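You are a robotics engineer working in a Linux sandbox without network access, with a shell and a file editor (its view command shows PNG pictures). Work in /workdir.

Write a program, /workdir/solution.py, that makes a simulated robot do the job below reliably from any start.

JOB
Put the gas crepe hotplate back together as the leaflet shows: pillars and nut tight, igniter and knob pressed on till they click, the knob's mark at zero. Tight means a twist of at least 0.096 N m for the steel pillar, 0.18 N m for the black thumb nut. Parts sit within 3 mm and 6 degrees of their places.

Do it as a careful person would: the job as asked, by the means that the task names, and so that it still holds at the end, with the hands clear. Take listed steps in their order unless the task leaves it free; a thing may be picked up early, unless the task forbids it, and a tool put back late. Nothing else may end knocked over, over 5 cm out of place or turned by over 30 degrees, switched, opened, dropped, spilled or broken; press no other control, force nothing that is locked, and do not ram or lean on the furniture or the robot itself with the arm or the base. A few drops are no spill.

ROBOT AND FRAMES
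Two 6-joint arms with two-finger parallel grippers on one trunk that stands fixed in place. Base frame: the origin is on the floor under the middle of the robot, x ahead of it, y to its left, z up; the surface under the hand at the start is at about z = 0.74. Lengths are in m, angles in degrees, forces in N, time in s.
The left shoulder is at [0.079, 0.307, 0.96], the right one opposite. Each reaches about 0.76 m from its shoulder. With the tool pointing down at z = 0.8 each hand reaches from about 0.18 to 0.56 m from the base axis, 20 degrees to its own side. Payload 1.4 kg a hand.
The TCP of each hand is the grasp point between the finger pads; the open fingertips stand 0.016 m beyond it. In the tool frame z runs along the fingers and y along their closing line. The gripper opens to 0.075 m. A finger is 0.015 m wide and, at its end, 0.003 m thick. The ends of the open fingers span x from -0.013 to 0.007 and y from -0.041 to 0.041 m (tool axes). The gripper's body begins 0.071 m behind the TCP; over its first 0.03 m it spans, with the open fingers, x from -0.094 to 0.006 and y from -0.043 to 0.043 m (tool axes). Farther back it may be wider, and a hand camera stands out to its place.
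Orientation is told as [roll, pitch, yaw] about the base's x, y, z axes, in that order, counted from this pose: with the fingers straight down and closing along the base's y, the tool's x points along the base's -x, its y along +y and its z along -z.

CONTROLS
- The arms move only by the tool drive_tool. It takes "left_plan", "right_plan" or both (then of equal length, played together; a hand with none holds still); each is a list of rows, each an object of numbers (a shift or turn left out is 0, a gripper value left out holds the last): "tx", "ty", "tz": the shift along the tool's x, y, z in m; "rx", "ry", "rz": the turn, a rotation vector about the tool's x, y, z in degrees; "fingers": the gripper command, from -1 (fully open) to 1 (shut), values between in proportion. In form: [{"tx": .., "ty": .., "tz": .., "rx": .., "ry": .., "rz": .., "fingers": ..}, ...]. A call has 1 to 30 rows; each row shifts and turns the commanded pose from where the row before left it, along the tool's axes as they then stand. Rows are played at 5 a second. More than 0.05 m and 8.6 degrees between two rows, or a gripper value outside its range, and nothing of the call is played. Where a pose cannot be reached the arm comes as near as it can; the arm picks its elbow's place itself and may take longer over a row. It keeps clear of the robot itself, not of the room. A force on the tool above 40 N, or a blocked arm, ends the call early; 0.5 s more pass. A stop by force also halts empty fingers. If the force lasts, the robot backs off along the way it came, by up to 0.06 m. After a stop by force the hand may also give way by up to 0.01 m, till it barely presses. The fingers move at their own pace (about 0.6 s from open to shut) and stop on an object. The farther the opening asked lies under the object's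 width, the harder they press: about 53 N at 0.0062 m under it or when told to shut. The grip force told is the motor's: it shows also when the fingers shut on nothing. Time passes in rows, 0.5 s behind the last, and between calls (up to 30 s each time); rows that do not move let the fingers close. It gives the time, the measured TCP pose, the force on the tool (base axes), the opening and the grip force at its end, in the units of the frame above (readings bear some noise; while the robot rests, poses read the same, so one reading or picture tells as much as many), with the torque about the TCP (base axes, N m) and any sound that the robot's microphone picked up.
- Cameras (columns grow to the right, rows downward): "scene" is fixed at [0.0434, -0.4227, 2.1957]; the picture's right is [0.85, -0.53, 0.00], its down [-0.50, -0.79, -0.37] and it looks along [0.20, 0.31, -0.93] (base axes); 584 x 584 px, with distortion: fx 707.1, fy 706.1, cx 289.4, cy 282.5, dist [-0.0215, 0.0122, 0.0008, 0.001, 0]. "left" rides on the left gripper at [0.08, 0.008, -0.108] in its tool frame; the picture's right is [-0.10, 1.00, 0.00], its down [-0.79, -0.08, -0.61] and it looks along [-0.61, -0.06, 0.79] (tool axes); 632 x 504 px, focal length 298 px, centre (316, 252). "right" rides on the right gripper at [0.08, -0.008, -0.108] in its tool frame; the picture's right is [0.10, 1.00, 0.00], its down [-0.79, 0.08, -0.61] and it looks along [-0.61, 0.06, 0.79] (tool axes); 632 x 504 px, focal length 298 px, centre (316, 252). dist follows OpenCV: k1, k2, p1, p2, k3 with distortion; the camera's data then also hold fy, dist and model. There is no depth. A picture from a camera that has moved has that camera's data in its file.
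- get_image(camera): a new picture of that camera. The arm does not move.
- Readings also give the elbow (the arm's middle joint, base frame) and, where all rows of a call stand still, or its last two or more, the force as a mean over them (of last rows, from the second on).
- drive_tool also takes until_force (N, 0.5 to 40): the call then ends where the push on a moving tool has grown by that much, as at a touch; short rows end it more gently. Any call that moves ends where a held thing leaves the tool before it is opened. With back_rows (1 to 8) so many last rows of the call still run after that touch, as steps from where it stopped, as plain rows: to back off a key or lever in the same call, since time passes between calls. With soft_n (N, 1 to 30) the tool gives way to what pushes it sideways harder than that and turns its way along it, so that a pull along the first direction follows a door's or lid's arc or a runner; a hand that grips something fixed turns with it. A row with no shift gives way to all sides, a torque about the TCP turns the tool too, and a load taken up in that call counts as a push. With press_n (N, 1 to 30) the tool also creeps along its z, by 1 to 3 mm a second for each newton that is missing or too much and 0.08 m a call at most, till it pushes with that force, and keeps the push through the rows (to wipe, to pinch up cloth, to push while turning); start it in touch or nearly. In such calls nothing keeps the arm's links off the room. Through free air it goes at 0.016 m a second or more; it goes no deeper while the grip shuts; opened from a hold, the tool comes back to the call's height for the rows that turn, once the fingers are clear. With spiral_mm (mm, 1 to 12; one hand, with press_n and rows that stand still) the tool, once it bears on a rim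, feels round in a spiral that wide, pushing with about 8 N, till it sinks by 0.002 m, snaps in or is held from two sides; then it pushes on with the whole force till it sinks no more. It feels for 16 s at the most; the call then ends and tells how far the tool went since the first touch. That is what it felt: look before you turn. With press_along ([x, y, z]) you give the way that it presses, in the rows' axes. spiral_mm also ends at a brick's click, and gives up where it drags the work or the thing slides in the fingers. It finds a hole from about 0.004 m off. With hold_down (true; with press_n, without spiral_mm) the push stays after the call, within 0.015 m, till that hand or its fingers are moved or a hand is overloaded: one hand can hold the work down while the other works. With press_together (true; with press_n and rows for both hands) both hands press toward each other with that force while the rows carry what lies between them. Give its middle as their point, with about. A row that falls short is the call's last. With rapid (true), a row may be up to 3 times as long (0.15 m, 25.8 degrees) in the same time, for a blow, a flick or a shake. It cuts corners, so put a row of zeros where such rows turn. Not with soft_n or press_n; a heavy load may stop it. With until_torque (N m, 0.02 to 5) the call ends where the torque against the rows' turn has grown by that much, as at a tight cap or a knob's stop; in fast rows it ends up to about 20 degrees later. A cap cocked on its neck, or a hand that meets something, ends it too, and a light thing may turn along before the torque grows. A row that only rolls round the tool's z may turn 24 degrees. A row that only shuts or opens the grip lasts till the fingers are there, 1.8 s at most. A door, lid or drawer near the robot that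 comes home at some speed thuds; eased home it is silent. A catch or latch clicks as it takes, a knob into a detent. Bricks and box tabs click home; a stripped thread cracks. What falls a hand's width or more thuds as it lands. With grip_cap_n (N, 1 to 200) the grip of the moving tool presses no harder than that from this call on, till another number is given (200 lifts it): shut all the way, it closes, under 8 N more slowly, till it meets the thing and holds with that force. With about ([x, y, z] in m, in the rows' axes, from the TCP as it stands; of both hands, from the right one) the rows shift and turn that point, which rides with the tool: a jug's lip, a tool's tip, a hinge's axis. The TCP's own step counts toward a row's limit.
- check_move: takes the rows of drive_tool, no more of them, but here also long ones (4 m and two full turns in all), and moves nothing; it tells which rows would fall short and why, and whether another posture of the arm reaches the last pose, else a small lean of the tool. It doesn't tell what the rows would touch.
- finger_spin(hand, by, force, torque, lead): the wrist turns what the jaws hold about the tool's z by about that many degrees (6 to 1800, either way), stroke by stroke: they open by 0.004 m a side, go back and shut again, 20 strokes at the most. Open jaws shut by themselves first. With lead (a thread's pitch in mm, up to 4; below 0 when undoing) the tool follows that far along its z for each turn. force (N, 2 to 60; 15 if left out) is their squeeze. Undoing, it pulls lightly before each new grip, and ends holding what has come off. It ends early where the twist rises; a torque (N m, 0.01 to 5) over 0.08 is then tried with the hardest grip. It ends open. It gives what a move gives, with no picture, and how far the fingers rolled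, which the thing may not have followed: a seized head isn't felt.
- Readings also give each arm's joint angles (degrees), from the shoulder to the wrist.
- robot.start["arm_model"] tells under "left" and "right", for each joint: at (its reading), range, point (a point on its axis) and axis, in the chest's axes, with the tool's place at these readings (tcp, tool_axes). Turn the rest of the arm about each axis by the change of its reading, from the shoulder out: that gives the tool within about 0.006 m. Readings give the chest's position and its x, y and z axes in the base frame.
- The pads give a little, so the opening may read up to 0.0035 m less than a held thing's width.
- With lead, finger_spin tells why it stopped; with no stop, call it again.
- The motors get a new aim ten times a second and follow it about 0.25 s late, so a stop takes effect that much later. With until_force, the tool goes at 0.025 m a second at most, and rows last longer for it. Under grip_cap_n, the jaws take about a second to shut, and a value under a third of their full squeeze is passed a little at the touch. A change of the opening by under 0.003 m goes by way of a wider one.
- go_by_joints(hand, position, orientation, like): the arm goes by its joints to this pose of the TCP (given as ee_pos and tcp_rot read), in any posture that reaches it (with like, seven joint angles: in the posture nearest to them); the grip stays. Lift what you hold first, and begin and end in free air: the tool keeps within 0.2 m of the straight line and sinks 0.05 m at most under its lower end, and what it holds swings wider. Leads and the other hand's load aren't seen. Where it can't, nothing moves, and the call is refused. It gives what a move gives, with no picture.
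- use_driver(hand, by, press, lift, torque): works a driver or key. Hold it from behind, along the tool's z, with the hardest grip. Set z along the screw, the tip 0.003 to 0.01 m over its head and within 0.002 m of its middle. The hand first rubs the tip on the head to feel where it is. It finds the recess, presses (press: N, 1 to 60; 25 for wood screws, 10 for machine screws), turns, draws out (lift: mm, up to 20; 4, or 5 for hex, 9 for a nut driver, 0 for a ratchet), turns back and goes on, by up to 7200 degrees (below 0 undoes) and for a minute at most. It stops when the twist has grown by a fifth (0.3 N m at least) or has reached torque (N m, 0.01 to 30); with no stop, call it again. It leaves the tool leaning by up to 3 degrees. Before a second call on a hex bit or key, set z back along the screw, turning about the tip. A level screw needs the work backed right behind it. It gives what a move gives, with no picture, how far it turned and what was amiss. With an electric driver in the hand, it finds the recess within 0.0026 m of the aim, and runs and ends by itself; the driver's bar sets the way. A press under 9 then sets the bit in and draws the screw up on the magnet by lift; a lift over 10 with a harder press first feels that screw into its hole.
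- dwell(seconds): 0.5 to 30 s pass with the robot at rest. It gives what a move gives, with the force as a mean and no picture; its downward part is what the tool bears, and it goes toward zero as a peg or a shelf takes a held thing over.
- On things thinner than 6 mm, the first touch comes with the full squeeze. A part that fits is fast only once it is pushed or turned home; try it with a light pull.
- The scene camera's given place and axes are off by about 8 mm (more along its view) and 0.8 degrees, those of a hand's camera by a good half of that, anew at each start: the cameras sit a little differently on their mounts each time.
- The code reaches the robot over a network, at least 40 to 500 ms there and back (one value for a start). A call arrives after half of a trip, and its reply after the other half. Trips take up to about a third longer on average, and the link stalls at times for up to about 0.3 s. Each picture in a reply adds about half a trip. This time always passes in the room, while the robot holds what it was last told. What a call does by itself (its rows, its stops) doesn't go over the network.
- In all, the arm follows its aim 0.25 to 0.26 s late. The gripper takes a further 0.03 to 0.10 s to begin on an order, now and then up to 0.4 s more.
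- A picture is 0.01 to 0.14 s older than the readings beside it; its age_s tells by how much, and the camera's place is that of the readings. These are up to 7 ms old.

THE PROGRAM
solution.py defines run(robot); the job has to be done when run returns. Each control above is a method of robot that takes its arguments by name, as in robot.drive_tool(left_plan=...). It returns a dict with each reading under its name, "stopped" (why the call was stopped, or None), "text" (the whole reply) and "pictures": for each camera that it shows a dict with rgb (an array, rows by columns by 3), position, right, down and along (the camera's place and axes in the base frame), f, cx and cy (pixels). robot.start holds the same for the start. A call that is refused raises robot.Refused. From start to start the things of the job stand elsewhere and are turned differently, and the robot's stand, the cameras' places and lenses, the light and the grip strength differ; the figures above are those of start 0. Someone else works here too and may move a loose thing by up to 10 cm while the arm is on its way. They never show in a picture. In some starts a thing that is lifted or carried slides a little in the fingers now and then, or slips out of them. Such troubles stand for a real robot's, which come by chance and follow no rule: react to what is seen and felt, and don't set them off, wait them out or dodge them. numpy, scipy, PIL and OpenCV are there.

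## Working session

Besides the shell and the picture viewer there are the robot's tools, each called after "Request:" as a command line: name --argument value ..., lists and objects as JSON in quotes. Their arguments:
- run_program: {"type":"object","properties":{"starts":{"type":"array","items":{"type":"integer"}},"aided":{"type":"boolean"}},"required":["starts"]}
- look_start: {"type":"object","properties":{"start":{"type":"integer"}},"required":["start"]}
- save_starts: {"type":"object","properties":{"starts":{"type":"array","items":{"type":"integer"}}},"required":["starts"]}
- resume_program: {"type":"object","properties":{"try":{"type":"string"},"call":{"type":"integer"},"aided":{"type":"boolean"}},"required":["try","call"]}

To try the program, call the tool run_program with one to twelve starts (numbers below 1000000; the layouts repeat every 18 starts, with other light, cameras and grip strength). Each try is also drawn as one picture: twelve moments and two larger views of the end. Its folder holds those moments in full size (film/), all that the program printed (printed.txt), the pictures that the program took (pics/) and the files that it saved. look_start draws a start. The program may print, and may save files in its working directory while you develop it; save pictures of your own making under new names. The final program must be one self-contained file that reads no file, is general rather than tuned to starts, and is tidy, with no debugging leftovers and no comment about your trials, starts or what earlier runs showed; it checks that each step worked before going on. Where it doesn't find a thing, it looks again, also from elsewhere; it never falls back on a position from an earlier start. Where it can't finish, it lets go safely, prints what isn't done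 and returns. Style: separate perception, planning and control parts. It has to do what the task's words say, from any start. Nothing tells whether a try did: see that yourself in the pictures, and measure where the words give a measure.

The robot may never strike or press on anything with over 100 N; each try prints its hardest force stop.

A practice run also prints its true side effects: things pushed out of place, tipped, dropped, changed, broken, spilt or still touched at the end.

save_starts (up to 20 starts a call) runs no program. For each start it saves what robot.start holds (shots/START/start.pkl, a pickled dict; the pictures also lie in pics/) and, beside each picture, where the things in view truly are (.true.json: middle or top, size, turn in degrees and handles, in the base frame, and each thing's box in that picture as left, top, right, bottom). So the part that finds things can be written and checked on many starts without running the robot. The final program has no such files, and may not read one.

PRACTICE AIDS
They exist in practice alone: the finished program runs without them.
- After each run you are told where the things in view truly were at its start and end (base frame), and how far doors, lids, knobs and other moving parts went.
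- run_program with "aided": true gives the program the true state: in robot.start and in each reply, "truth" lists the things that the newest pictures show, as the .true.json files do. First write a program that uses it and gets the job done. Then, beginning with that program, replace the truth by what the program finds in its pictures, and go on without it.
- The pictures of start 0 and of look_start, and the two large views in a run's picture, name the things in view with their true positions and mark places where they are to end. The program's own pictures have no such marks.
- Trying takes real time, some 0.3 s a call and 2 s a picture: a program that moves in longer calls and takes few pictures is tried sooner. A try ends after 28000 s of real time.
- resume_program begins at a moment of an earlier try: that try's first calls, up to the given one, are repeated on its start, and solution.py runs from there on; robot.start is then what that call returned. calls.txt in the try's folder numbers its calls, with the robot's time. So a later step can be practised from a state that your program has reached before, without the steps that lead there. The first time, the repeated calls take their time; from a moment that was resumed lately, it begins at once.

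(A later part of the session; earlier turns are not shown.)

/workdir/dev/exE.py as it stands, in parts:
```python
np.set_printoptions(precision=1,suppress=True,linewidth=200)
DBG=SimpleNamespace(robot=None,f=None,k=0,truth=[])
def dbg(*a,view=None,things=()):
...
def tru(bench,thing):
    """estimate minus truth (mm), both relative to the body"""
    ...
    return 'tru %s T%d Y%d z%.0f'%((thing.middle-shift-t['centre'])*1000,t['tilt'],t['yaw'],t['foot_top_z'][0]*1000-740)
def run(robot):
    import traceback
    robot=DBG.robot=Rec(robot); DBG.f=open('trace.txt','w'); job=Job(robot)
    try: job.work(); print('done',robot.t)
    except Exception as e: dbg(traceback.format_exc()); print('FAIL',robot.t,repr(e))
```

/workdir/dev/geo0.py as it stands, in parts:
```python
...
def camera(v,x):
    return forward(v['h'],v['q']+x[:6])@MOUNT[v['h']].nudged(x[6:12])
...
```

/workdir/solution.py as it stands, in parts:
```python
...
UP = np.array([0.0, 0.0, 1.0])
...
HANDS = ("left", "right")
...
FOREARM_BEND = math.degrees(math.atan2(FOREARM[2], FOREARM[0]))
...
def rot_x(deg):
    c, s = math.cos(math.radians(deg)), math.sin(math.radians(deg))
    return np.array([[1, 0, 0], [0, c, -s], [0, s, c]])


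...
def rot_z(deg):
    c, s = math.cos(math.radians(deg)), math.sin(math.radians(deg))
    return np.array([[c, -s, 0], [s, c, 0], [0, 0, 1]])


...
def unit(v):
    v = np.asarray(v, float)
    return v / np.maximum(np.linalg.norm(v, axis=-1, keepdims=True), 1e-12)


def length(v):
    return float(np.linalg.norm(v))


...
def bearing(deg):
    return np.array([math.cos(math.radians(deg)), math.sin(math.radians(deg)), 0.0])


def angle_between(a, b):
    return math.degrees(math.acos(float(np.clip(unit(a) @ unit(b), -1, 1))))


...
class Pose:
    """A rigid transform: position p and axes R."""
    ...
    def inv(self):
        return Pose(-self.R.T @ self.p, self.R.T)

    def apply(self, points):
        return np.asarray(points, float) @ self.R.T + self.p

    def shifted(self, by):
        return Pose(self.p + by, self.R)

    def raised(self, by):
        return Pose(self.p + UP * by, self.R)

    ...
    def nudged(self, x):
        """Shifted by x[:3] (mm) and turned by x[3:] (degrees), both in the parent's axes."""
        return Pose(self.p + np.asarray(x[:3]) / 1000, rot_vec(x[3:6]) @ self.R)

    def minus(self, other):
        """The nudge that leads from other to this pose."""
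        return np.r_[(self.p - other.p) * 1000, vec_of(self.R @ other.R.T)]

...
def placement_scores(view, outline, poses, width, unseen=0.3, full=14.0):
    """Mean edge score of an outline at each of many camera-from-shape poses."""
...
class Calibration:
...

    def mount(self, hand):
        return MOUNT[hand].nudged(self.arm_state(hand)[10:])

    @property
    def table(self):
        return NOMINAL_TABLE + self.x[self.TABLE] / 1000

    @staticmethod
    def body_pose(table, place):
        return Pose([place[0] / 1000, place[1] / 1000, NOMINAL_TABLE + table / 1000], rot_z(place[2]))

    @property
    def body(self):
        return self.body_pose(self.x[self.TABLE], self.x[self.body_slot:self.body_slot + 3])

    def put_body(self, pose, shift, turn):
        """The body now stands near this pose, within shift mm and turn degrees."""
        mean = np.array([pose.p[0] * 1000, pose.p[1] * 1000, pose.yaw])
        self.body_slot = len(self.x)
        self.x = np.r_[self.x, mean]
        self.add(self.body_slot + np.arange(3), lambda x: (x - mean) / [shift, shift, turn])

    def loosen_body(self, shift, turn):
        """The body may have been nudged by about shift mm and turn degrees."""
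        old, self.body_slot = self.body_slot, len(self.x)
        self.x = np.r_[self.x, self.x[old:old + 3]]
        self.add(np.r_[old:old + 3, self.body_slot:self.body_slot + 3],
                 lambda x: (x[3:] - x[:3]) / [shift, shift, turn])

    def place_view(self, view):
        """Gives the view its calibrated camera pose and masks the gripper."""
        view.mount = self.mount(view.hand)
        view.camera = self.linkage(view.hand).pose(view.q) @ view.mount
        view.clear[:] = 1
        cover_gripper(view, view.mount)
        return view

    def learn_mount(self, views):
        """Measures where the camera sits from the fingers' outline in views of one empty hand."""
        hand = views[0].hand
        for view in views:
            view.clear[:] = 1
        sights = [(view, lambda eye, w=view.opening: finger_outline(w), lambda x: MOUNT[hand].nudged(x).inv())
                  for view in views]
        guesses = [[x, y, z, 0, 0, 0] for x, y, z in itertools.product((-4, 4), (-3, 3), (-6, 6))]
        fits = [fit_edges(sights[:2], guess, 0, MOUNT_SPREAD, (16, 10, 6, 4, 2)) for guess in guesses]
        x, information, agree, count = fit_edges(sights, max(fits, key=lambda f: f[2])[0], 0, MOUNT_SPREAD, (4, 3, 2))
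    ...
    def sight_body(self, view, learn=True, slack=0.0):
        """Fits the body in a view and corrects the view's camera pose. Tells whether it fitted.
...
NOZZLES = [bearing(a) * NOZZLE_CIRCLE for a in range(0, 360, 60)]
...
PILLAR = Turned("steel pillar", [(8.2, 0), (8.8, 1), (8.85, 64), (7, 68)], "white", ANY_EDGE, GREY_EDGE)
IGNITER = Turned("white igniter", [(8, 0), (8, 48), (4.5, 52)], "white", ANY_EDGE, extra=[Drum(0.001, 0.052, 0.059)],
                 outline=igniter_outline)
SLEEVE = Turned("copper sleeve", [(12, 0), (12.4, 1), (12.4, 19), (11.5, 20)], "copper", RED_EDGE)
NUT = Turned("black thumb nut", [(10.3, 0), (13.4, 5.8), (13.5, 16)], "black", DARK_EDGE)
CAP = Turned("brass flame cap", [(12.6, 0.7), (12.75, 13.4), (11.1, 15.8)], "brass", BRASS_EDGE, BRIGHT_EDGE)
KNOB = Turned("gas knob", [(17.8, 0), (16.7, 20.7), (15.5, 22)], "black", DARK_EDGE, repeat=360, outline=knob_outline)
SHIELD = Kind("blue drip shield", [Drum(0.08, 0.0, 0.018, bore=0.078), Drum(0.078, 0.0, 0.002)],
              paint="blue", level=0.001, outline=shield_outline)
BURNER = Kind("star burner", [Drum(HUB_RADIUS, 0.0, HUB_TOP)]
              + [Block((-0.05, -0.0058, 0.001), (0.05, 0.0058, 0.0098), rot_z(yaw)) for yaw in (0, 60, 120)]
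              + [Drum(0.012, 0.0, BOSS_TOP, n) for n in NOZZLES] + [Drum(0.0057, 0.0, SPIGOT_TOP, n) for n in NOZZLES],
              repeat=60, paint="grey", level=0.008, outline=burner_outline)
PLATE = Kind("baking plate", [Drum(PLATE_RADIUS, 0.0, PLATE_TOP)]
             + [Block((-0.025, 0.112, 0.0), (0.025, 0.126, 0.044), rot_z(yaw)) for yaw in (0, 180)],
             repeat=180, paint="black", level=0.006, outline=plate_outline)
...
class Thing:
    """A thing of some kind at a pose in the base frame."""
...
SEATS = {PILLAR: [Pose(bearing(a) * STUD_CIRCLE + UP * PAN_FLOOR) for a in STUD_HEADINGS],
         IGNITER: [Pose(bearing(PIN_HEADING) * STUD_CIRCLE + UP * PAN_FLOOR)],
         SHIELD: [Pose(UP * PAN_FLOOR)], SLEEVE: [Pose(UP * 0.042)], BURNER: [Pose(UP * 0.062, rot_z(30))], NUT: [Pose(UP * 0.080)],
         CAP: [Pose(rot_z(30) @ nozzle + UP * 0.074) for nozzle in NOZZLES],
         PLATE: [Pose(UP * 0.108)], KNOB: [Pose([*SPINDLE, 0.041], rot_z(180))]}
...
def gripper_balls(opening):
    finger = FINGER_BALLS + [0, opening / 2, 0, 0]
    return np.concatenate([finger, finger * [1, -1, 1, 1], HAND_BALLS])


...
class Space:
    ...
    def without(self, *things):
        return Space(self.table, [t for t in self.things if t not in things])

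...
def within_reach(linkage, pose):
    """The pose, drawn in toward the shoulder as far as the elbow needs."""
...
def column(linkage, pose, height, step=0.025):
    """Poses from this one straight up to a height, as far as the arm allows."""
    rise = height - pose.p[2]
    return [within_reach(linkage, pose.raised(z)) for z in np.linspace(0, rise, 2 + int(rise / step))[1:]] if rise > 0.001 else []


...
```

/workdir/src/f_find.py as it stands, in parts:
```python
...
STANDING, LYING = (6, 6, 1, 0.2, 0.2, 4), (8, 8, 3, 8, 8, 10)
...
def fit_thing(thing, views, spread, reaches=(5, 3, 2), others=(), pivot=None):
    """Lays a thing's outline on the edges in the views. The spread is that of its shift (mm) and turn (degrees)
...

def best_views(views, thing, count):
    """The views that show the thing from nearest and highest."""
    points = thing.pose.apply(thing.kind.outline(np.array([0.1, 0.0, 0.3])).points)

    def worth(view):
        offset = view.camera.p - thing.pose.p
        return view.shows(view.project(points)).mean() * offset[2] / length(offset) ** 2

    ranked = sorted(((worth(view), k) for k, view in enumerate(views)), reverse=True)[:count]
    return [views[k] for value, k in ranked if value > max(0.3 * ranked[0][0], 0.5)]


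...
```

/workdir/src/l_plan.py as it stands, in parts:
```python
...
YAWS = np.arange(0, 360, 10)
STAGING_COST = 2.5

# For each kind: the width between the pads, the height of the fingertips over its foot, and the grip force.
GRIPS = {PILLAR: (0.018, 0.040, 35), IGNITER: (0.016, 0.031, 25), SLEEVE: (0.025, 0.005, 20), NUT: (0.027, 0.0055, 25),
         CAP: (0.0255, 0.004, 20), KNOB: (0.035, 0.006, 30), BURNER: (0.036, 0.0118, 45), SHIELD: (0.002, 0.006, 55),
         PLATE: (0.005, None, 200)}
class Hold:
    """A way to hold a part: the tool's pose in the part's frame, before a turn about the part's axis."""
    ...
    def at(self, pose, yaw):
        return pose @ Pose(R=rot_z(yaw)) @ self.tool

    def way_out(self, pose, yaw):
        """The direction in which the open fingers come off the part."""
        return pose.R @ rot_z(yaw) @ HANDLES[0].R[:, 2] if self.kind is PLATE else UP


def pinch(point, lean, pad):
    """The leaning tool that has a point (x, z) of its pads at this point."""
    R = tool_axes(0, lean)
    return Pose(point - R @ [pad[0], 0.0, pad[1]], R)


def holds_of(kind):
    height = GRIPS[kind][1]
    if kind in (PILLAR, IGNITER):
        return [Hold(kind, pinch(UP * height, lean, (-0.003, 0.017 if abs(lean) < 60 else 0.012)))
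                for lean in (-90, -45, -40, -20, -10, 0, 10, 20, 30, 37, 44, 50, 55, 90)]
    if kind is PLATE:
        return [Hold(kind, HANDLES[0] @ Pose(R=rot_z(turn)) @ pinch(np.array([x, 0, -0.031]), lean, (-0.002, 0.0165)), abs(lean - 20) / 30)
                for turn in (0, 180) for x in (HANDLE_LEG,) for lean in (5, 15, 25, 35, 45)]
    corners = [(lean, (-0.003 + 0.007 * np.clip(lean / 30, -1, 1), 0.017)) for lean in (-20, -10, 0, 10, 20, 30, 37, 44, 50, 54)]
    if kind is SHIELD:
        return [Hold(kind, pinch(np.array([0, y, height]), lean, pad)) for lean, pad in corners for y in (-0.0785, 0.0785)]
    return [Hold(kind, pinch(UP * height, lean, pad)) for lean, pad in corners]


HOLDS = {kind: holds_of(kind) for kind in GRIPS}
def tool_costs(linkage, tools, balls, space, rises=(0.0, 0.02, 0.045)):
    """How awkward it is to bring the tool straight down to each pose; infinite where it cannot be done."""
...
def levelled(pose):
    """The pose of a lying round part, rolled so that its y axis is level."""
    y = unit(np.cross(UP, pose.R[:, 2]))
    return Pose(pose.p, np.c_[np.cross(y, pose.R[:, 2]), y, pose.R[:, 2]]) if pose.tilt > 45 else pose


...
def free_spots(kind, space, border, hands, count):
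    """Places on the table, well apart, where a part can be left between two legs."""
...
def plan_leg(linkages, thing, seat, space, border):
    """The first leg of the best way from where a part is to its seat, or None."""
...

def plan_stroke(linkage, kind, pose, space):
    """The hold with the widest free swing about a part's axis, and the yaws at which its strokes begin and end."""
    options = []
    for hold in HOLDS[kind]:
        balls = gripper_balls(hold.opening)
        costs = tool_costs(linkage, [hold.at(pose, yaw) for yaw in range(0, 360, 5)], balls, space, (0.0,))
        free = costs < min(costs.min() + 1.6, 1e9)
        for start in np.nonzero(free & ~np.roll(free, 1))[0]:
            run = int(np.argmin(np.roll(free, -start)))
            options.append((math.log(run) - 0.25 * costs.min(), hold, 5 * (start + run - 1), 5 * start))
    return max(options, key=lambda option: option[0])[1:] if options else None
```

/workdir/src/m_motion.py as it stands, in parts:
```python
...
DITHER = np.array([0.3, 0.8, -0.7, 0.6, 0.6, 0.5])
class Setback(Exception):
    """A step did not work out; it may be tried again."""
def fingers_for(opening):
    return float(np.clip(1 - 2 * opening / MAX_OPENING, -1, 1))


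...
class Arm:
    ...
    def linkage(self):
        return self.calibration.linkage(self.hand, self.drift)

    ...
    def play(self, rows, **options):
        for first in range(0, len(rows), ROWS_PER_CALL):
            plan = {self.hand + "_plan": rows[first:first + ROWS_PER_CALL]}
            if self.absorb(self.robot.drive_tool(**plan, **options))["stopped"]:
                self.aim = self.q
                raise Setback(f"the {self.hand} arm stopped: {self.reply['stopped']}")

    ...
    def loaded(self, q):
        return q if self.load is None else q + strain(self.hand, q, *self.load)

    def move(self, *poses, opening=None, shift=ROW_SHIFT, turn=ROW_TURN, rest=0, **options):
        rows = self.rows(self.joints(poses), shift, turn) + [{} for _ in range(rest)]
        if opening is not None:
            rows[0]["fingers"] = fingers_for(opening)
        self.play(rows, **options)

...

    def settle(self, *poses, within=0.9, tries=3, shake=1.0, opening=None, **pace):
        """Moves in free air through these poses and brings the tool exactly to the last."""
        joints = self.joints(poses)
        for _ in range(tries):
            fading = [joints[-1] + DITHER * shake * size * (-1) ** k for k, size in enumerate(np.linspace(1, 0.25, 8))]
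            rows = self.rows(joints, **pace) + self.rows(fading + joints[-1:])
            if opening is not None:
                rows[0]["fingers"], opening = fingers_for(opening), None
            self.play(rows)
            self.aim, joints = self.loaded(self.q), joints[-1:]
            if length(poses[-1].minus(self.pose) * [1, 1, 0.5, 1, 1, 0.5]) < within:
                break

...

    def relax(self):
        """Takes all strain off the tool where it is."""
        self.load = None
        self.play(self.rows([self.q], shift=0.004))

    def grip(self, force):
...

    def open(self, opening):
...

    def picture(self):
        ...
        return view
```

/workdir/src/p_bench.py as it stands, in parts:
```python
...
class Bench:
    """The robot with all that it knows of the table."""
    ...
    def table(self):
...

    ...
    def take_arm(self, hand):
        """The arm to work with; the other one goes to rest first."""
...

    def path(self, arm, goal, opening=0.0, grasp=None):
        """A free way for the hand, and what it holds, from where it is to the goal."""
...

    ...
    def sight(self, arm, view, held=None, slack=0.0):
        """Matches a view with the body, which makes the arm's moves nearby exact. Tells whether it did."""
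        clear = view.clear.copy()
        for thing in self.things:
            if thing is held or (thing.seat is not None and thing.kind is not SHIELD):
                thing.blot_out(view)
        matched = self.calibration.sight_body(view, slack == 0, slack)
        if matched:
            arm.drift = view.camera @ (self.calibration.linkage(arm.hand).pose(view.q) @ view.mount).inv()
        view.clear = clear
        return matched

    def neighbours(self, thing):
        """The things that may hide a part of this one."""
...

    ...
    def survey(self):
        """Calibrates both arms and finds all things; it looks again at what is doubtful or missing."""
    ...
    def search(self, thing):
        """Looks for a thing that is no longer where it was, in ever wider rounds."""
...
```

```bash
cd /workdir; cat > dev/ed.py <<'EOF'
def sub(f,a,b,n=1):
    s=open('/workdir/src/'+f).read(); assert a in s,(f,a); open('/workdir/src/'+f,'w').write(s.replace(a,b,n))
def cut(f,a,b,new):
    """replace from marker a up to (not including) marker b (None: end of file)"""
    s=open('/workdir/src/'+f).read(); i=s.index(a); j=len(s) if b is None else s.index(b,i+1); open('/workdir/src/'+f,'w').write(s[:i]+new+s[j:])
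EOF
cd dev; python3 - <<'EOF'
from ed import *
sub('f_find.py','''def best_views(''','''def seek_thing(thing, view, spread, others=(), pivot=None):
    """As fit_thing in one view, for a thing that may be far off: it also starts from the best of many guesses."""
    pivot = pivot or Pose(thing.middle)
    nudges = np.random.default_rng(0).normal(size=(400, 6)) * spread * 1.5
    guesses = [pivot @ Pose().nudged(x) @ pivot.inv() @ thing.pose for x in nudges]
    outline = thing.kind.outline(thing.pose.inv().apply(view.camera.p))
    scores = placement_scores(view, outline, [view.camera.inv() @ pose for pose in guesses], 3)
    fits = [fit_thing(Thing(thing.kind, pose), [view], spread, (9, 5, 3, 2), others, pivot)
            for pose in [thing.pose] + [guesses[k] for k in np.argsort(-scores)[:4]]]
    return max(fits, key=lambda fit: fit[1] + 0.1 * (fit is fits[0]))


def best_views(''')
sub('l_plan.py','SHIELD: (0.002, 0.006, 55)','SHIELD: (0.005, 0.006, 55)')
sub('l_plan.py','''        return [Hold(kind, pinch(np.array([0, y, height]), lean, pad)) for lean, pad in corners for y in (-0.0785, 0.0785)]''',
'''        walls = [Pose([0.0, side * 0.077, height], rot_x(-side * SHIELD_FLARE)) for side in (-1, 1)]
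        return [Hold(kind, wall @ pinch(np.zeros(3), lean, pad)) for lean, pad in corners for wall in walls]''')
sub('l_plan.py','STAGING_COST = 2.5\n','STAGING_COST = 2.5\nSHIELD_FLARE = 8.0\n')
sub('l_plan.py','for lean in (-90, -45, -40, -20','for lean in (-90, -55, -50, -45, -40, -20')
cut('m_motion.py','    def settle(','    def relax(','''    @staticmethod
    def dither(q):
        """The nearer the elbow is to straight, the less shoulder and elbow may shake without it reading as a force."""
        share = np.clip((q[2] - FOREARM_BEND) / 34, 0.3, 1)
        return DITHER * [1, share, share, 1, 1, 1]

    def settle(self, *poses, within=0.9, tries=3, shake=1.0, opening=None, **pace):
        """Moves in free air through these poses and brings the tool exactly to the last."""
        joints = self.joints(poses)
        for attempt in range(tries):
            dither = self.dither(joints[-1]) * shake
            fading = [joints[-1] + dither * size * (-1) ** k for k, size in enumerate(np.linspace(1, 0.25, 8))]
            rows = self.rows(joints, **pace) + self.rows(fading + joints[-1:])
            if opening is not None:
                rows[0]["fingers"], opening = fingers_for(opening), None
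            self.play(rows)
            self.aim, joints = self.aim + (self.loaded(self.q) - self.aim) * (0.6 if attempt else 0.9), joints[-1:]
            if length(poses[-1].minus(self.pose) * [1, 1, 0.4, 1, 1, 0.5]) < within:
                break

    def creep(self, *poses, shake=0.6, rest=0, **options):
        """A slow move through close poses; a steady dither keeps the joints from sticking."""
        joints = self.joints(poses)
        shaken = [q + self.dither(q) * shake * (-1) ** k for k, q in enumerate(joints)]
        self.play(self.rows(shaken + joints[-1:]) + [{} for _ in range(rest)], **options)

    def twist(self, point):
        """The torque on the tool about the upright through a point."""
        force, moment = (np.array(self.reply[self.hand + key]) for key in ("_wrist_force", "_moment"))
        return float((moment + np.cross(self.pose.p - point, force))[2])

''')
sub('p_bench.py','sight_body(view, slack == 0, slack)','sight_body(view, False, slack)')
EOF
cd ..; cat > src/q_hand.py <<'EOF'
# ======================================================================================
# Control: picking up, fitting, pressing and tightening
# ======================================================================================

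HOVER = 0.05
WEIGHTS = {PLATE: 7.0}
SLACK = {PLATE: 2.5, BURNER: 1.5, SHIELD: 0.7}

# For each kind, over its seat: the top of its peg, and the height to which it sinks by itself.
FITS = {PILLAR: (0.010, 0.003), IGNITER: (0.012, 0.002), SHIELD: (0.054, 0.0), SLEEVE: (0.052, 0.0), BURNER: (0.032, 0.0),
        NUT: (0.014, 0.003), CAP: (0.009, 0.0), PLATE: (0.0, 0.0), KNOB: (0.0125, 0.002)}

# For each threaded kind: the grip force under which the fingers slip, and the twist that counts as tight.
THREADS = {PILLAR: (42, 0.12), NUT: (42, 0.2)}

# Offsets (mm) at which a part that does not go on is tried again.
PROBES = [np.zeros(3)] * 2 + [bearing(a) * 1.6 for a in (0, 180, 90, 270)] + [bearing(a) * 3.0 for a in (0, 180, 60, 240, 120, 300)]

# How a part may shift in the fingers: as they close, on the way, and between two looks.
CLOSING, CARRYING, RESTING = np.array([(2, 0.7, 0.3, 1, 1, 1), (1, 0.7, 3, 1.5, 4, 1.5), (0.5, 0.4, 0.5, 0.7, 1, 0.7)])


class Astray(Setback):
    """A thing is not where it was thought to be."""

    def __init__(self, thing):
        super().__init__(f"a {thing.kind.name} is not where it was")
        self.thing = thing


class Grasp:
    """A part in a hand."""

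    def __init__(self, arm, leg):
        self.arm, self.thing, self.hold, self.yaw = arm, leg.thing, leg.hold, leg.yaw
        seen, meant = arm.pose.inv() @ self.thing.pose, self.hold.at(Pose(), self.yaw)
        self.in_tool = seen.shifted([0.0, -(seen @ meant).p[1], 0.0])

    @property
    def pose(self):
        return self.arm.pose @ self.in_tool

    @property
    def firm(self):
        return -0.0042 < self.arm.opening - self.hold.width < 0.003

    def tool_for(self, pose):
        return pose @ self.in_tool.inv()

    def refit(self, view, spread, others=()):
        """Measures how the part lies in the fingers; the spread's axes are across, along the closing line, and up."""
        tool = view.camera @ view.mount.inv()
        across = unit(np.cross(tool.R[:, 1], UP))
        pivot = Pose(tool.apply([-0.003, 0.0, 0.01]), np.c_[across, tool.R[:, 1], np.cross(across, tool.R[:, 1])])
        before = Thing(self.thing.kind, tool @ self.in_tool)
        if self.thing.kind in (SHIELD, PLATE):
            spread = spread * [1, 1, 1, 2, 1, 3]
        after, share, count = seek_thing(before, view, spread, others, pivot)
        dbg("in hand", "%.2f/%d" % (share, count), (pivot.inv() @ after.pose).minus(pivot.inv() @ before.pose), view=view, things=[after])  #DBG
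        if share > 0.35:
            self.in_tool = tool.inv() @ after.pose
        self.thing.pose = tool @ self.in_tool


class Hands:
    """The skills by which parts are moved and fastened."""

    def __init__(self, bench):
        self.bench, self.grasp = bench, None

    def watch(self, arm, thing, reaches=(6, 4, 2)):
        """Fits a thing in a new picture; tells how far (mm) from its last place it is."""
        view, spread = arm.picture(), LYING if thing.pose.tilt > 45 else (6, 6, 0.3, 0.2, 0.2, 4)
        if thing.seat is not None:
            self.bench.sight(arm, view)
            spread = (0.7, 0.7, 1, 0.7, 0.7, 3)
        fitted, share, count = fit_thing(thing, [view], spread, reaches, self.bench.neighbours(thing))
        shift = fitted.pose.minus(thing.pose)
        dbg("watch", "%.2f/%d" % (share, count), shift, tru(self.bench, fitted), view=view, things=[fitted])  #DBG
        if share < 0.35 or count < 10:
            raise Astray(thing)
        if thing.seat is None:
            thing.pose = levelled(fitted.pose)
        return length(shift[:3])

    def reach_round(self, hand, thing, hold, yaw):
        """Brings the open fingers round a thing, once two pictures agree on where it is."""
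        arm, way = self.bench.take_arm(hand), hold.way_out(thing.pose, yaw)

        def above(height):
            return within_reach(arm.linkage, hold.at(thing.pose, yaw).shifted(way * height))

        arm.settle(*self.bench.path(arm, above(HOVER + 0.01), hold.opening), opening=hold.opening, tries=1)
        self.watch(arm, thing, (14, 9, 5, 3, 2))
        for _ in range(3):
            arm.settle(above(HOVER - 0.01), tries=2, within=2.0)
            if self.watch(arm, thing) < 2.5:
                break
        else:
            raise Astray(thing)
        arm.settle(*[above(height) for height in np.linspace(HOVER - 0.018, 0.0, 5)], tries=3, shake=0.8, within=1.2)
        dbg("down", arm.pose.minus(above(0.0)))  #DBG
        return arm

    def pick(self, leg):
        thing, hold = leg.thing, leg.hold
        arm = self.reach_round(leg.hand, thing, hold, leg.yaw)
        grasp = self.grasp = Grasp(arm, leg)
        arm.grip(hold.force)
        dbg("grip", "%.1f" % (arm.opening * 1000), arm.reply[arm.hand + "_gripper_force"])  #DBG
        if not grasp.firm:
            raise Astray(thing)
        grasp.refit(arm.picture(), CLOSING, self.bench.neighbours(thing))
        thing.seat, start = None, arm.pose
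        if thing.kind in WEIGHTS:
            for share in (0.5, 1.0):
                arm.load = (UP * WEIGHTS[thing.kind] * share, grasp.in_tool.p)
                arm.move(start.raised(0.007 * share), shift=0.003, turn=0.7, rest=1)
        arm.move(*column(arm.linkage, start, start.p[2] + 0.03, 0.008), shift=0.01)
        dbg("lifted", arm.pose.minus(start.raised(0.03)), arm.reply[arm.hand + "_wrist_force"])  #DBG

    def let_go(self, arm, opening, way=UP):
        """Opens the fingers and draws them off the part."""
        arm.relax()
        arm.open(opening)
        self.grasp, start = None, arm.pose
        arm.creep(*[within_reach(arm.linkage, start.shifted(way * height)) for height in np.linspace(0.006, HOVER + 0.005, 9)], rest=1)

    def release(self):
        grasp = self.grasp
        grasp.thing.pose = grasp.pose
        self.let_go(grasp.arm, grasp.hold.opening, grasp.hold.way_out(grasp.pose, grasp.yaw))

    def aim_at(self, goal, seated, spread):
        """Looks how the part lies in the fingers and, over the body, where its seat truly is."""
        grasp, bench = self.grasp, self.bench
        if not grasp.firm:
            raise Astray(grasp.thing)
        view = grasp.arm.picture()
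        grasp.refit(view, spread)
        if seated:
            matched = bench.sight(grasp.arm, view, grasp.thing, SLACK.get(grasp.thing.kind, 0.0))
            dbg("sight", matched, "drift", (grasp.arm.drift @ goal).minus(goal), "part", grasp.pose.minus(goal), tru(bench, Thing(grasp.thing.kind, grasp.pose)))  #DBG
            if grasp.thing.kind is CAP:
                goal = self.on_burner(view, goal)
        return goal

    def on_burner(self, view, goal):
        """A cap's seat, moved to the nearest nozzle of the burner as the view shows it."""
        burner = next(thing for thing in self.bench.things if thing.kind is BURNER)
        fitted, share, count = fit_thing(burner, [view], (1, 1, 0.2, 0.3, 0.3, 2), (5, 3, 2), self.bench.neighbours(burner))
        dbg("burner", "%.2f/%d" % (share, count), fitted.pose.minus(burner.pose), view=view, things=[fitted])  #DBG
        nozzle = min((fitted if share > 0.3 else burner).pose.apply(NOZZLES), key=lambda point: length(point - goal.p))
        return Pose([*nozzle[:2], goal.p[2]], goal.R)

    def lower(self, goal, height):
        """Lowers the part in stages toward this height over the goal, while it follows. Returns its height."""
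        grasp = self.grasp
        aimed = grasp.pose.p[2] - goal.p[2]
        while True:
            start, aimed = aimed, max(height, aimed - 0.01)
            steps = np.linspace(start, aimed, 2 + int((start - aimed) / 0.002))[1:]
            grasp.arm.creep(*[grasp.tool_for(goal.raised(z)) for z in steps])
            reached = grasp.pose.p[2] - goal.p[2]
            dbg("lower %.1f" % (aimed * 1000), grasp.pose.minus(goal), grasp.arm.sounds)  #DBG
            if aimed <= height or reached > aimed + 0.008:
                return reached

    def place(self, goal, seated):
        """Carries the held part over its goal and lowers it till it sits."""
        grasp = self.grasp
        arm, (peg, rest) = grasp.arm, FITS[grasp.thing.kind] if seated else (0.0, 0.0)
        arm.settle(*self.bench.path(arm, grasp.tool_for(goal.raised(peg + 0.026)), grasp=grasp), tries=1, shift=0.03)
        goal, arm.sounds = self.aim_at(goal, seated, CARRYING), ""
        arm.settle(within_reach(arm.linkage, grasp.tool_for(goal.raised(peg + 0.007))), tries=2, within=1.5)
        for probe in PROBES:
            goal = self.aim_at(goal, seated, RESTING)
            trial = goal.shifted(probe / 1000)
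            arm.settle(grasp.tool_for(trial.raised(peg + 0.004)), within=0.9, shake=0.9)
            dbg("over", probe, grasp.pose.minus(trial))  #DBG
            reached = self.lower(trial, rest - 0.006)
            grasp.thing.pose = grasp.pose
            if reached < rest + 0.004:
                return goal
            self.aim_at(goal, seated, RESTING)  #DBG
            arm.creep(*[grasp.tool_for(trial.raised(z)) for z in np.linspace(reached, peg + 0.005, 3 + int(abs(peg - reached) / 0.004))])
        raise Setback(f"a {grasp.thing.kind.name} does not go on")

    def click(self, goal):
        """Presses the held part home, ever harder, till it is heard to click."""
        grasp, arm = self.grasp, self.grasp.arm
        for force in (2, 4, 6, 9, 12, 15, 19):
            if arm.sounds:
                break
            arm.load = (-UP * force, grasp.in_tool.p)
            arm.creep(*[grasp.tool_for(goal.raised(-0.002))] * 4)
            dbg("press", force, grasp.pose.minus(goal), arm.sounds)  #DBG
        if not arm.sounds:
            raise Setback(f"a {grasp.thing.kind.name} does not click home")

    def tighten(self, thing):
        """Screws a part down stroke by stroke, till it has twice resisted. The fingers slip before the thread is overloaded."""
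        space, (force, tight) = self.bench.space.without(thing), THREADS[thing.kind]
        plans = {hand: plan_stroke(self.bench.calibration.linkage(hand), thing.kind, thing.pose, space) for hand in HANDS}
        hand = max(HANDS, key=lambda hand: plans[hand][0] if plans[hand] else -math.inf)
        if not plans[hand]:
            raise Setback(f"a {thing.kind.name} cannot be turned")
        _, hold, first, last = plans[hand]
        dbg("strokes", hand, first, last, angle_between(hold.tool.R[:, 2], -UP))  #DBG
        arm = self.reach_round(hand, thing, hold, first)
        stroke = [hold.at(thing.pose, yaw) for yaw in np.linspace(first, last, 2 + int((first - last) / 13))]
        pace = dict(turn=16, rapid=True)

        def swing():
            arm.move(*stroke[1:], rest=2, **pace)
            return arm.twist(thing.pose.p)

        idle, resisted = swing(), 0
        for count in range(2 + int(2400 / (first - last))):
            arm.move(*stroke[::-1], **pace)
            arm.grip(force)
            if abs(arm.opening - hold.width) > 0.004:
                raise Astray(thing)
            resisted = resisted + 1 if swing() - idle > tight else 0
            dbg("stroke", (count + 1) * (first - last), arm.pose.minus(stroke[-1]), "%.2f idle %.2f" % (arm.twist(thing.pose.p), idle), arm.reply[hand + "_moment"][2], "%.1f" % (arm.opening * 1000), arm.sounds)  #DBG
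            if resisted == 2:
                self.let_go(arm, hold.opening)
                return arm
            arm.open(hold.opening)
        raise Setback(f"a {thing.kind.name} does not get tight")
EOF
cat > src/r_job.py <<'EOF'
# ======================================================================================
# The job, step by step as the leaflet lists it
# ======================================================================================

ATTEMPTS = 6


class Job:
    def __init__(self, robot):
        self.bench = Bench(robot)
        self.hands = Hands(self.bench)

    def choose_leg(self, kind, seat):
        """The next leg of the loose part that is easiest to bring to this seat."""
        bench = self.bench
        linkages = {hand: bench.calibration.linkage(hand) for hand in HANDS}
        loose = [thing for thing in bench.things if thing.kind is kind and thing.seat is None]
        for thing in sorted(loose, key=lambda thing: (thing.pose.tilt > 45, length(thing.middle - bench.calibration.body.p))):
            leg = plan_leg(linkages, thing, bench.calibration.body @ seat, bench.space, bench.border)
            if leg:
                return leg
        raise Setback(f"no {kind.name} is within reach")

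    def carry(self, kind, seat):
        """Takes a loose part to this seat, or to a stop on its way there."""
        hands, leg = self.hands, self.choose_leg(kind, seat)
        thing, arm = leg.thing, self.bench.arms[leg.hand]
        dbg("==", kind.name, leg.hand, leg.final, "cost %.1f" % leg.cost, "lean %.0f" % angle_between(leg.hold.tool.R[:, 2], -UP), thing.pose.p * 1000)  #DBG
        hands.pick(leg)
        goal = hands.place(leg.goal, leg.final)
        if leg.final and kind in (IGNITER, KNOB):
            hands.click(goal)
        hands.release()
        thing.pose, thing.seat = (goal.raised(FITS[kind][1] * (kind in THREADS)), seat) if leg.final else (goal, None)
        self.bench.calibration.bare &= not (leg.final and kind is SHIELD)
        try:  #DBG
            hands.watch(arm, thing)
        except Astray:  #DBG
            dbg("!! not seen")  #DBG

    def recover(self):
        """Gets the hand clear after a setback; what it holds is put down on the table."""
        bench, hands = self.bench, self.hands
        arm, grasp = bench.arms[bench.busy], hands.grasp
        if grasp and grasp.firm:
            kind, space = grasp.thing.kind, bench.space.without(grasp.thing)
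            spots = [Pose(spot, rot_z(yaw)) for spot in free_spots(kind, space, bench.border, [arm.hand], 8) for yaw in YAWS]
            costs = tool_costs(arm.linkage, [grasp.tool_for(spot) for spot in spots], gripper_balls(grasp.hold.opening), space)
            goal = hands.place(spots[int(np.argmin(costs))], False)
            hands.release()
            grasp.thing.pose = goal
        else:
            hands.let_go(arm, max(arm.opening, grasp.hold.opening if grasp else 0.04))

    def mount(self, kind, seat):
        """Brings a part of this kind to its seat and fastens it."""
        bench, hands = self.bench, self.hands
        for _ in range(ATTEMPTS):
            try:
                while not any(thing.seat is seat for thing in bench.things):
                    self.carry(kind, seat)
                thing = next(thing for thing in bench.things if thing.seat is seat)
                if kind in THREADS:
                    if kind in DBG.loose: return  #DBG
                    arm = hands.tighten(thing)
                    thing.pose = bench.calibration.body @ seat
                    hands.watch(arm, thing)
                return
            except Setback as setback:
                dbg("!!", setback)  #DBG
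                if "reach" in str(setback) or "not go on" in str(setback) or "tight" in str(setback): raise  #DBG
                self.recover()
                if isinstance(setback, Astray) and setback.thing.seat is None:
                    bench.search(setback.thing)
        raise Setback(f"a {kind.name} could not be mounted")

    def work(self):
        self.bench.survey()
        dev_plan(self)  #DBG
        for kind, seats in SEATS.items():
            if kind in DBG.skip: continue  #DBG
            for seat in seats:
                self.mount(kind, seat)
EOF
cd dev; python3 - <<'EOF'
from ed import *
cut('l_plan.py','def plan_stroke(',None,'''def plan_stroke(linkage, kind, pose, space):
    """The hold with the widest free swing about a part's axis: its worth, itself, and the yaws at which its strokes begin and end."""
    options = []
    for hold in HOLDS[kind]:
        balls = gripper_balls(hold.opening)
        costs = tool_costs(linkage, [hold.at(pose, yaw) for yaw in range(0, 360, 5)], balls, space, (0.0,))
        free = costs < min(costs.min() + 1.6, 1e9)
        for start in np.nonzero(free & ~np.roll(free, 1))[0]:
            run = int(np.argmin(np.roll(free, -start))) - 1
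            middle, half = 5 * start + 2.5 * run, min(2.5 * run, 100)
            if run > 2:
                options.append((math.log(half) - 0.25 * costs.min(), hold, middle + half, middle - half))
    return max(options, key=lambda option: option[0], default=None)
''')
s=open('exE.py').read()
s=s.replace("k=0,truth=[])","k=0,truth=[],skip=[],loose=[])")
s=s.replace("def run(robot):","""def dev_plan(job):
    b=job.bench; B=b.calibration.body
    dbg('survey',len(b.things),'table %.1f'%(b.table*1000),B.p*1000,'%.1f'%B.yaw,' '.join('%s %.2f'%(t.kind.name.split()[-1][:3],t.merit) for t in b.things))
    pickle.dump((B.p,B.R,[(t.kind.name,t.pose.p,t.pose.R,t.merit) for t in b.things],b.border,b.calibration.x),open('found.pkl','wb'))
    MODE(B)
def run(robot):""")
open('exE.py','w').write(s)
open('mode.py','w').write('''def MODE(B):
    if B.p[1]>.1: DBG.skip=[IGNITER,SHIELD,SLEEVE,BURNER,NUT,CAP]; DBG.loose=[PILLAR] if B.p[0]>.43 else []
    else: DBG.skip=[PILLAR,IGNITER,PLATE]
''')
EOF
cd ..; python3 dev/build.py rec.py exE.py mode.py;  python3 -c "import ast;ast.parse(open('solution.py').read())"
```

```text
(no output)
```

Request:
run_program --starts '[91,95,96,94,100,101,107,90]' --aided true

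```text
start 91: the simulator could not run this start; take another

start 95: the simulator could not run this start; take another

start 96: the program ran to its end; ended at 587 s after 226 calls; force stops 0; side effects: none; picture: runs/018_start96/film.png
truly, at the start (base frame, m): hotplate body middle [0.443, 0.188, 0.787], turned -93.0 degrees; blue drip shield middle [0.482, -0.044, 0.749], turned -84.0 degrees; copper sleeve middle [0.597, -0.216, 0.75], turned -170.0 degrees; star burner middle [0.286, -0.23, 0.751], turned 35.0 degrees; brass flame cap middle [0.218, 0.135, 0.748], turned 1.0 degrees; brass flame cap middle [0.228, 0.027, 0.748], turned -139.0 degrees; brass flame cap middle [0.309, -0.072, 0.748], turned 134.0 degrees; brass flame cap middle [0.639, 0.028, 0.748], turned -88.0 degrees; brass flame cap middle [0.433, -0.276, 0.748], turned 95.0 degrees; brass flame cap middle [0.427, -0.22, 0.748], turned -71.0 degrees; baking plate middle [0.474, 0.492, 0.762], turned -82.0 degrees; steel pillar middle [0.225, 0.583, 0.774], turned 99.0 degrees; steel pillar middle [0.286, 0.555, 0.786], turned -172.0 degrees; steel pillar middle [0.211, 0.502, 0.774], turned -167.0 degrees; white igniter middle [0.292, 0.468, 0.781], turned -13.0 degrees; black thumb nut middle [0.693, -0.038, 0.748], turned 38.0 degrees
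truly, at the end (base frame, m): hotplate body middle [0.443, 0.188, 0.787], turned -93.0 degrees; blue drip shield middle [0.482, -0.044, 0.749], turned -84.0 degrees; copper sleeve middle [0.597, -0.216, 0.75], turned -170.0 degrees; star burner middle [0.286, -0.23, 0.751], turned 35.0 degrees; brass flame cap middle [0.218, 0.135, 0.748], turned 1.0 degrees; brass flame cap middle [0.228, 0.027, 0.748], turned -139.0 degrees; brass flame cap middle [0.309, -0.072, 0.748], turned 134.0 degrees; brass flame cap middle [0.639, 0.028, 0.748], turned -88.0 degrees; brass flame cap middle [0.433, -0.276, 0.748], turned 95.0 degrees; brass flame cap middle [0.427, -0.22, 0.748], turned -71.0 degrees; baking plate middle [0.464, 0.187, 0.866], turned -94.0 degrees; steel pillar middle [0.411, 0.105, 0.817], turned 100.0 degrees; white igniter middle [0.292, 0.468, 0.781], turned -13.0 degrees; black thumb nut middle [0.693, -0.038, 0.748], turned 38.0 degrees; gas knob middle [0.313, 0.194, 0.791], turned -92.0 degrees; caramel pot middle [0.29, -0.665, 0.749], turned -90.0 degrees
done 586.3

start 94: the simulator could not run this start; take another

start 100: the program ran to its end; ended at 1176 s after 368 calls; force stops 0; side effects: none; picture: runs/018_start100/film.png
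truly, at the start (base frame, m): hotplate body middle [0.48, 0.049, 0.787], turned -91.0 degrees; blue drip shield middle [0.535, -0.179, 0.749], turned -85.0 degrees; copper sleeve middle [0.675, -0.26, 0.75], turned 80.0 degrees; star burner middle [0.343, -0.444, 0.751], turned -102.0 degrees; brass flame cap middle [0.341, -0.138, 0.748], turned 153.0 degrees; brass flame cap middle [0.318, -0.257, 0.748], turned -19.0 degrees; brass flame cap middle [0.411, -0.212, 0.748], turned 26.0 degrees; brass flame cap middle [0.653, -0.132, 0.748], turned 5.0 degrees; brass flame cap middle [0.52, -0.439, 0.748], turned 55.0 degrees; brass flame cap middle [0.712, -0.37, 0.748], turned -29.0 degrees; baking plate middle [0.505, 0.335, 0.762], turned -84.0 degrees; steel pillar middle [0.267, 0.41, 0.774], turned -132.0 degrees; steel pillar middle [0.322, 0.385, 0.786], turned -90.0 degrees; steel pillar middle [0.267, 0.344, 0.774], turned -84.0 degrees; white igniter middle [0.291, 0.181, 0.769], turned 60.0 degrees; black thumb nut middle [0.384, -0.305, 0.748], turned -152.0 degrees
truly, at the end (base frame, m): hotplate body middle [0.48, 0.049, 0.787], turned -91.0 degrees; blue drip shield middle [0.501, 0.049, 0.789], turned -53.0 degrees; copper sleeve middle [0.501, 0.048, 0.794], turned 118.0 degrees; star burner middle [0.5, 0.048, 0.814], turned 163.0 degrees; brass flame cap middle [0.341, -0.138, 0.748], turned 153.0 degrees; brass flame cap middle [0.318, -0.257, 0.748], turned -19.0 degrees; brass flame cap middle [0.411, -0.212, 0.748], turned 26.0 degrees; brass flame cap middle [0.653, -0.132, 0.748], turned 5.0 degrees; brass flame cap middle [0.52, -0.439, 0.748], turned 55.0 degrees; brass flame cap middle [0.712, -0.37, 0.748], turned -29.0 degrees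; baking plate middle [0.505, 0.335, 0.762], turned -84.0 degrees; steel pillar middle [0.267, 0.41, 0.774], turned -132.0 degrees; steel pillar middle [0.322, 0.385, 0.786], turned -90.0 degrees; steel pillar middle [0.267, 0.344, 0.774], turned -84.0 degrees; white igniter middle [0.291, 0.181, 0.769], turned 60.0 degrees; black thumb nut middle [0.5, 0.048, 0.83], turned 180.0 degrees
FAIL 1176.3 Setback('a black thumb nut could not be mounted')

start 101: the program ran to its end; ended at 1016 s after 331 calls; force stops 0; side effects: none; picture: runs/018_start101/film.png
truly, at the start (base frame, m): hotplate body middle [0.442, 0.067, 0.787], turned -92.0 degrees; blue drip shield middle [0.589, -0.176, 0.749], turned 2.0 degrees; copper sleeve middle [0.394, -0.134, 0.75], turned -105.0 degrees; star burner middle [0.356, -0.339, 0.751], turned 167.0 degrees; brass flame cap middle [0.251, -0.097, 0.748], turned 57.0 degrees; brass flame cap middle [0.466, -0.122, 0.748], turned 22.0 degrees; brass flame cap middle [0.321, -0.102, 0.748], turned 155.0 degrees; brass flame cap middle [0.385, -0.193, 0.748], turned 67.0 degrees; brass flame cap middle [0.554, -0.343, 0.748], turned 109.0 degrees; brass flame cap middle [0.287, -0.22, 0.748], turned -161.0 degrees; baking plate middle [0.47, 0.343, 0.762], turned 94.0 degrees; steel pillar middle [0.215, 0.452, 0.774], turned -102.0 degrees; steel pillar middle [0.292, 0.419, 0.786], turned -72.0 degrees; steel pillar middle [0.278, 0.377, 0.786], turned -90.0 degrees; white igniter middle [0.302, 0.25, 0.769], turned 144.0 degrees; black thumb nut middle [0.718, -0.164, 0.748], turned 4.0 degrees
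truly, at the end (base frame, m): hotplate body middle [0.442, 0.067, 0.787], turned -92.0 degrees; blue drip shield middle [0.462, 0.067, 0.789], turned 90.0 degrees; star burner middle [0.462, 0.067, 0.814], turned -83.0 degrees; brass flame cap middle [0.251, -0.097, 0.748], turned 57.0 degrees; brass flame cap middle [0.466, -0.122, 0.748], turned 22.0 degrees; brass flame cap middle [0.321, -0.102, 0.748], turned 155.0 degrees; brass flame cap middle [0.385, -0.193, 0.748], turned 67.0 degrees; brass flame cap middle [0.554, -0.343, 0.748], turned 109.0 degrees; brass flame cap middle [0.287, -0.22, 0.748], turned -161.0 degrees; baking plate middle [0.47, 0.343, 0.762], turned 94.0 degrees; steel pillar middle [0.215, 0.452, 0.774], turned -102.0 degrees; steel pillar middle [0.292, 0.419, 0.786], turned -72.0 degrees; steel pillar middle [0.278, 0.377, 0.786], turned -90.0 degrees; white igniter middle [0.302, 0.25, 0.769], turned 144.0 degrees; black thumb nut middle [0.462, 0.066, 0.83], turned -48.0 degrees; gas knob middle [0.236, 0.196, 0.751], turned 96.0 degrees
FAIL 1016.4 Setback('a black thumb nut could not be mounted')

start 107: the program ran to its end; ended at 469 s after 176 calls; force stops 0; side effects: none; picture: runs/018_start107/film.png
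truly, at the start (base frame, m): hotplate body middle [0.533, -0.083, 0.787], turned -87.0 degrees; blue drip shield middle [0.631, -0.343, 0.749], turned -84.0 degrees; copper sleeve middle [0.726, -0.51, 0.75], turned -148.0 degrees; star burner middle [0.439, -0.518, 0.751], turned -79.0 degrees; brass flame cap middle [0.415, -0.272, 0.748], turned 180.0 degrees; brass flame cap middle [0.347, -0.344, 0.748], turned -41.0 degrees; brass flame cap middle [0.325, -0.135, 0.748], turned -75.0 degrees; brass flame cap middle [0.512, -0.288, 0.748], turned 91.0 degrees; brass flame cap middle [0.456, -0.315, 0.748], turned 97.0 degrees; brass flame cap middle [0.432, -0.379, 0.748], turned -150.0 degrees; baking plate middle [0.573, 0.198, 0.762], turned -93.0 degrees; steel pillar middle [0.353, 0.408, 0.774], turned -161.0 degrees; steel pillar middle [0.367, 0.324, 0.786], turned -89.0 degrees; steel pillar middle [0.353, 0.29, 0.774], turned -2.0 degrees; white igniter middle [0.309, 0.196, 0.769], turned -147.0 degrees; black thumb nut middle [0.609, -0.541, 0.748], turned -137.0 degrees
truly, at the end (base frame, m): hotplate body middle [0.533, -0.083, 0.787], turned -87.0 degrees; blue drip shield middle [0.554, -0.082, 0.789], turned -41.0 degrees; copper sleeve middle [0.554, -0.082, 0.794], turned -108.0 degrees; star burner middle [0.553, -0.082, 0.814], turned 153.0 degrees; brass flame cap middle [0.415, -0.272, 0.748], turned 180.0 degrees; brass flame cap middle [0.347, -0.344, 0.748], turned -41.0 degrees; brass flame cap middle [0.325, -0.135, 0.748], turned -75.0 degrees; brass flame cap middle [0.512, -0.288, 0.748], turned 91.0 degrees; brass flame cap middle [0.456, -0.315, 0.748], turned 97.0 degrees; brass flame cap middle [0.432, -0.379, 0.748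], turned -150.0 degrees; baking plate middle [0.573, 0.198, 0.762], turned -93.0 degrees; steel pillar middle [0.353, 0.29, 0.774], turned -2.0 degrees; white igniter middle [0.309, 0.196, 0.769], turned -147.0 degrees; black thumb nut middle [0.609, -0.541, 0.748], turned -137.0 degrees; gas knob middle [0.362, 0.096, 0.751], turned 150.0 degrees; peg board middle [0.39, 0.277, 0.75], turned -94.0 degrees
FAIL 468.5 Setback('no black thumb nut is within reach')

start 90: the program ran to its end; ended at 611 s after 218 calls; force stops 0; side effects: none; picture: runs/018_start90/film.png
truly, at the start (base frame, m): hotplate body middle [0.408, 0.067, 0.787], turned -92.0 degrees; blue drip shield middle [0.512, -0.169, 0.749], turned -88.0 degrees; copper sleeve middle [0.634, -0.005, 0.75], turned 78.0 degrees; star burner middle [0.448, -0.4, 0.751], turned -59.0 degrees; brass flame cap middle [0.327, -0.124, 0.748], turned -176.0 degrees; brass flame cap middle [0.38, -0.264, 0.748], turned -52.0 degrees; brass flame cap middle [0.258, -0.313, 0.748], turned -155.0 degrees; brass flame cap middle [0.378, -0.134, 0.748], turned 66.0 degrees; brass flame cap middle [0.244, -0.243, 0.748], turned -178.0 degrees; brass flame cap middle [0.274, -0.131, 0.748], turned 90.0 degrees; baking plate middle [0.479, 0.351, 0.762], turned -86.0 degrees; steel pillar middle [0.257, 0.546, 0.774], turned -48.0 degrees; steel pillar middle [0.315, 0.428, 0.749], turned 110.0 degrees; steel pillar middle [0.227, 0.395, 0.786], turned 112.0 degrees; white igniter middle [0.242, 0.283, 0.769], turned -87.0 degrees; black thumb nut middle [0.581, -0.318, 0.748], turned -3.0 degrees
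truly, at the end (base frame, m): hotplate body middle [0.408, 0.067, 0.787], turned -92.0 degrees; blue drip shield middle [0.428, 0.066, 0.789], turned -89.0 degrees; copper sleeve middle [0.428, 0.067, 0.794], turned 45.0 degrees; star burner middle [0.449, -0.401, 0.751], turned -59.0 degrees; brass flame cap middle [0.327, -0.124, 0.748], turned -176.0 degrees; brass flame cap middle [0.38, -0.264, 0.748], turned -52.0 degrees; brass flame cap middle [0.258, -0.313, 0.748], turned -155.0 degrees; brass flame cap middle [0.378, -0.134, 0.748], turned 66.0 degrees; brass flame cap middle [0.244, -0.243, 0.748], turned -178.0 degrees; brass flame cap middle [0.274, -0.131, 0.748], turned 90.0 degrees; baking plate middle [0.479, 0.351, 0.762], turned -86.0 degrees; steel pillar middle [0.257, 0.546, 0.774], turned -48.0 degrees; steel pillar middle [0.315, 0.428, 0.749], turned 110.0 degrees; steel pillar middle [0.227, 0.395, 0.786], turned 112.0 degrees; white igniter middle [0.242, 0.283, 0.769], turned -87.0 degrees; black thumb nut middle [0.581, -0.318, 0.748], turned -3.0 degrees
FAIL 609.9 Setback('a star burner could not be mounted')
```

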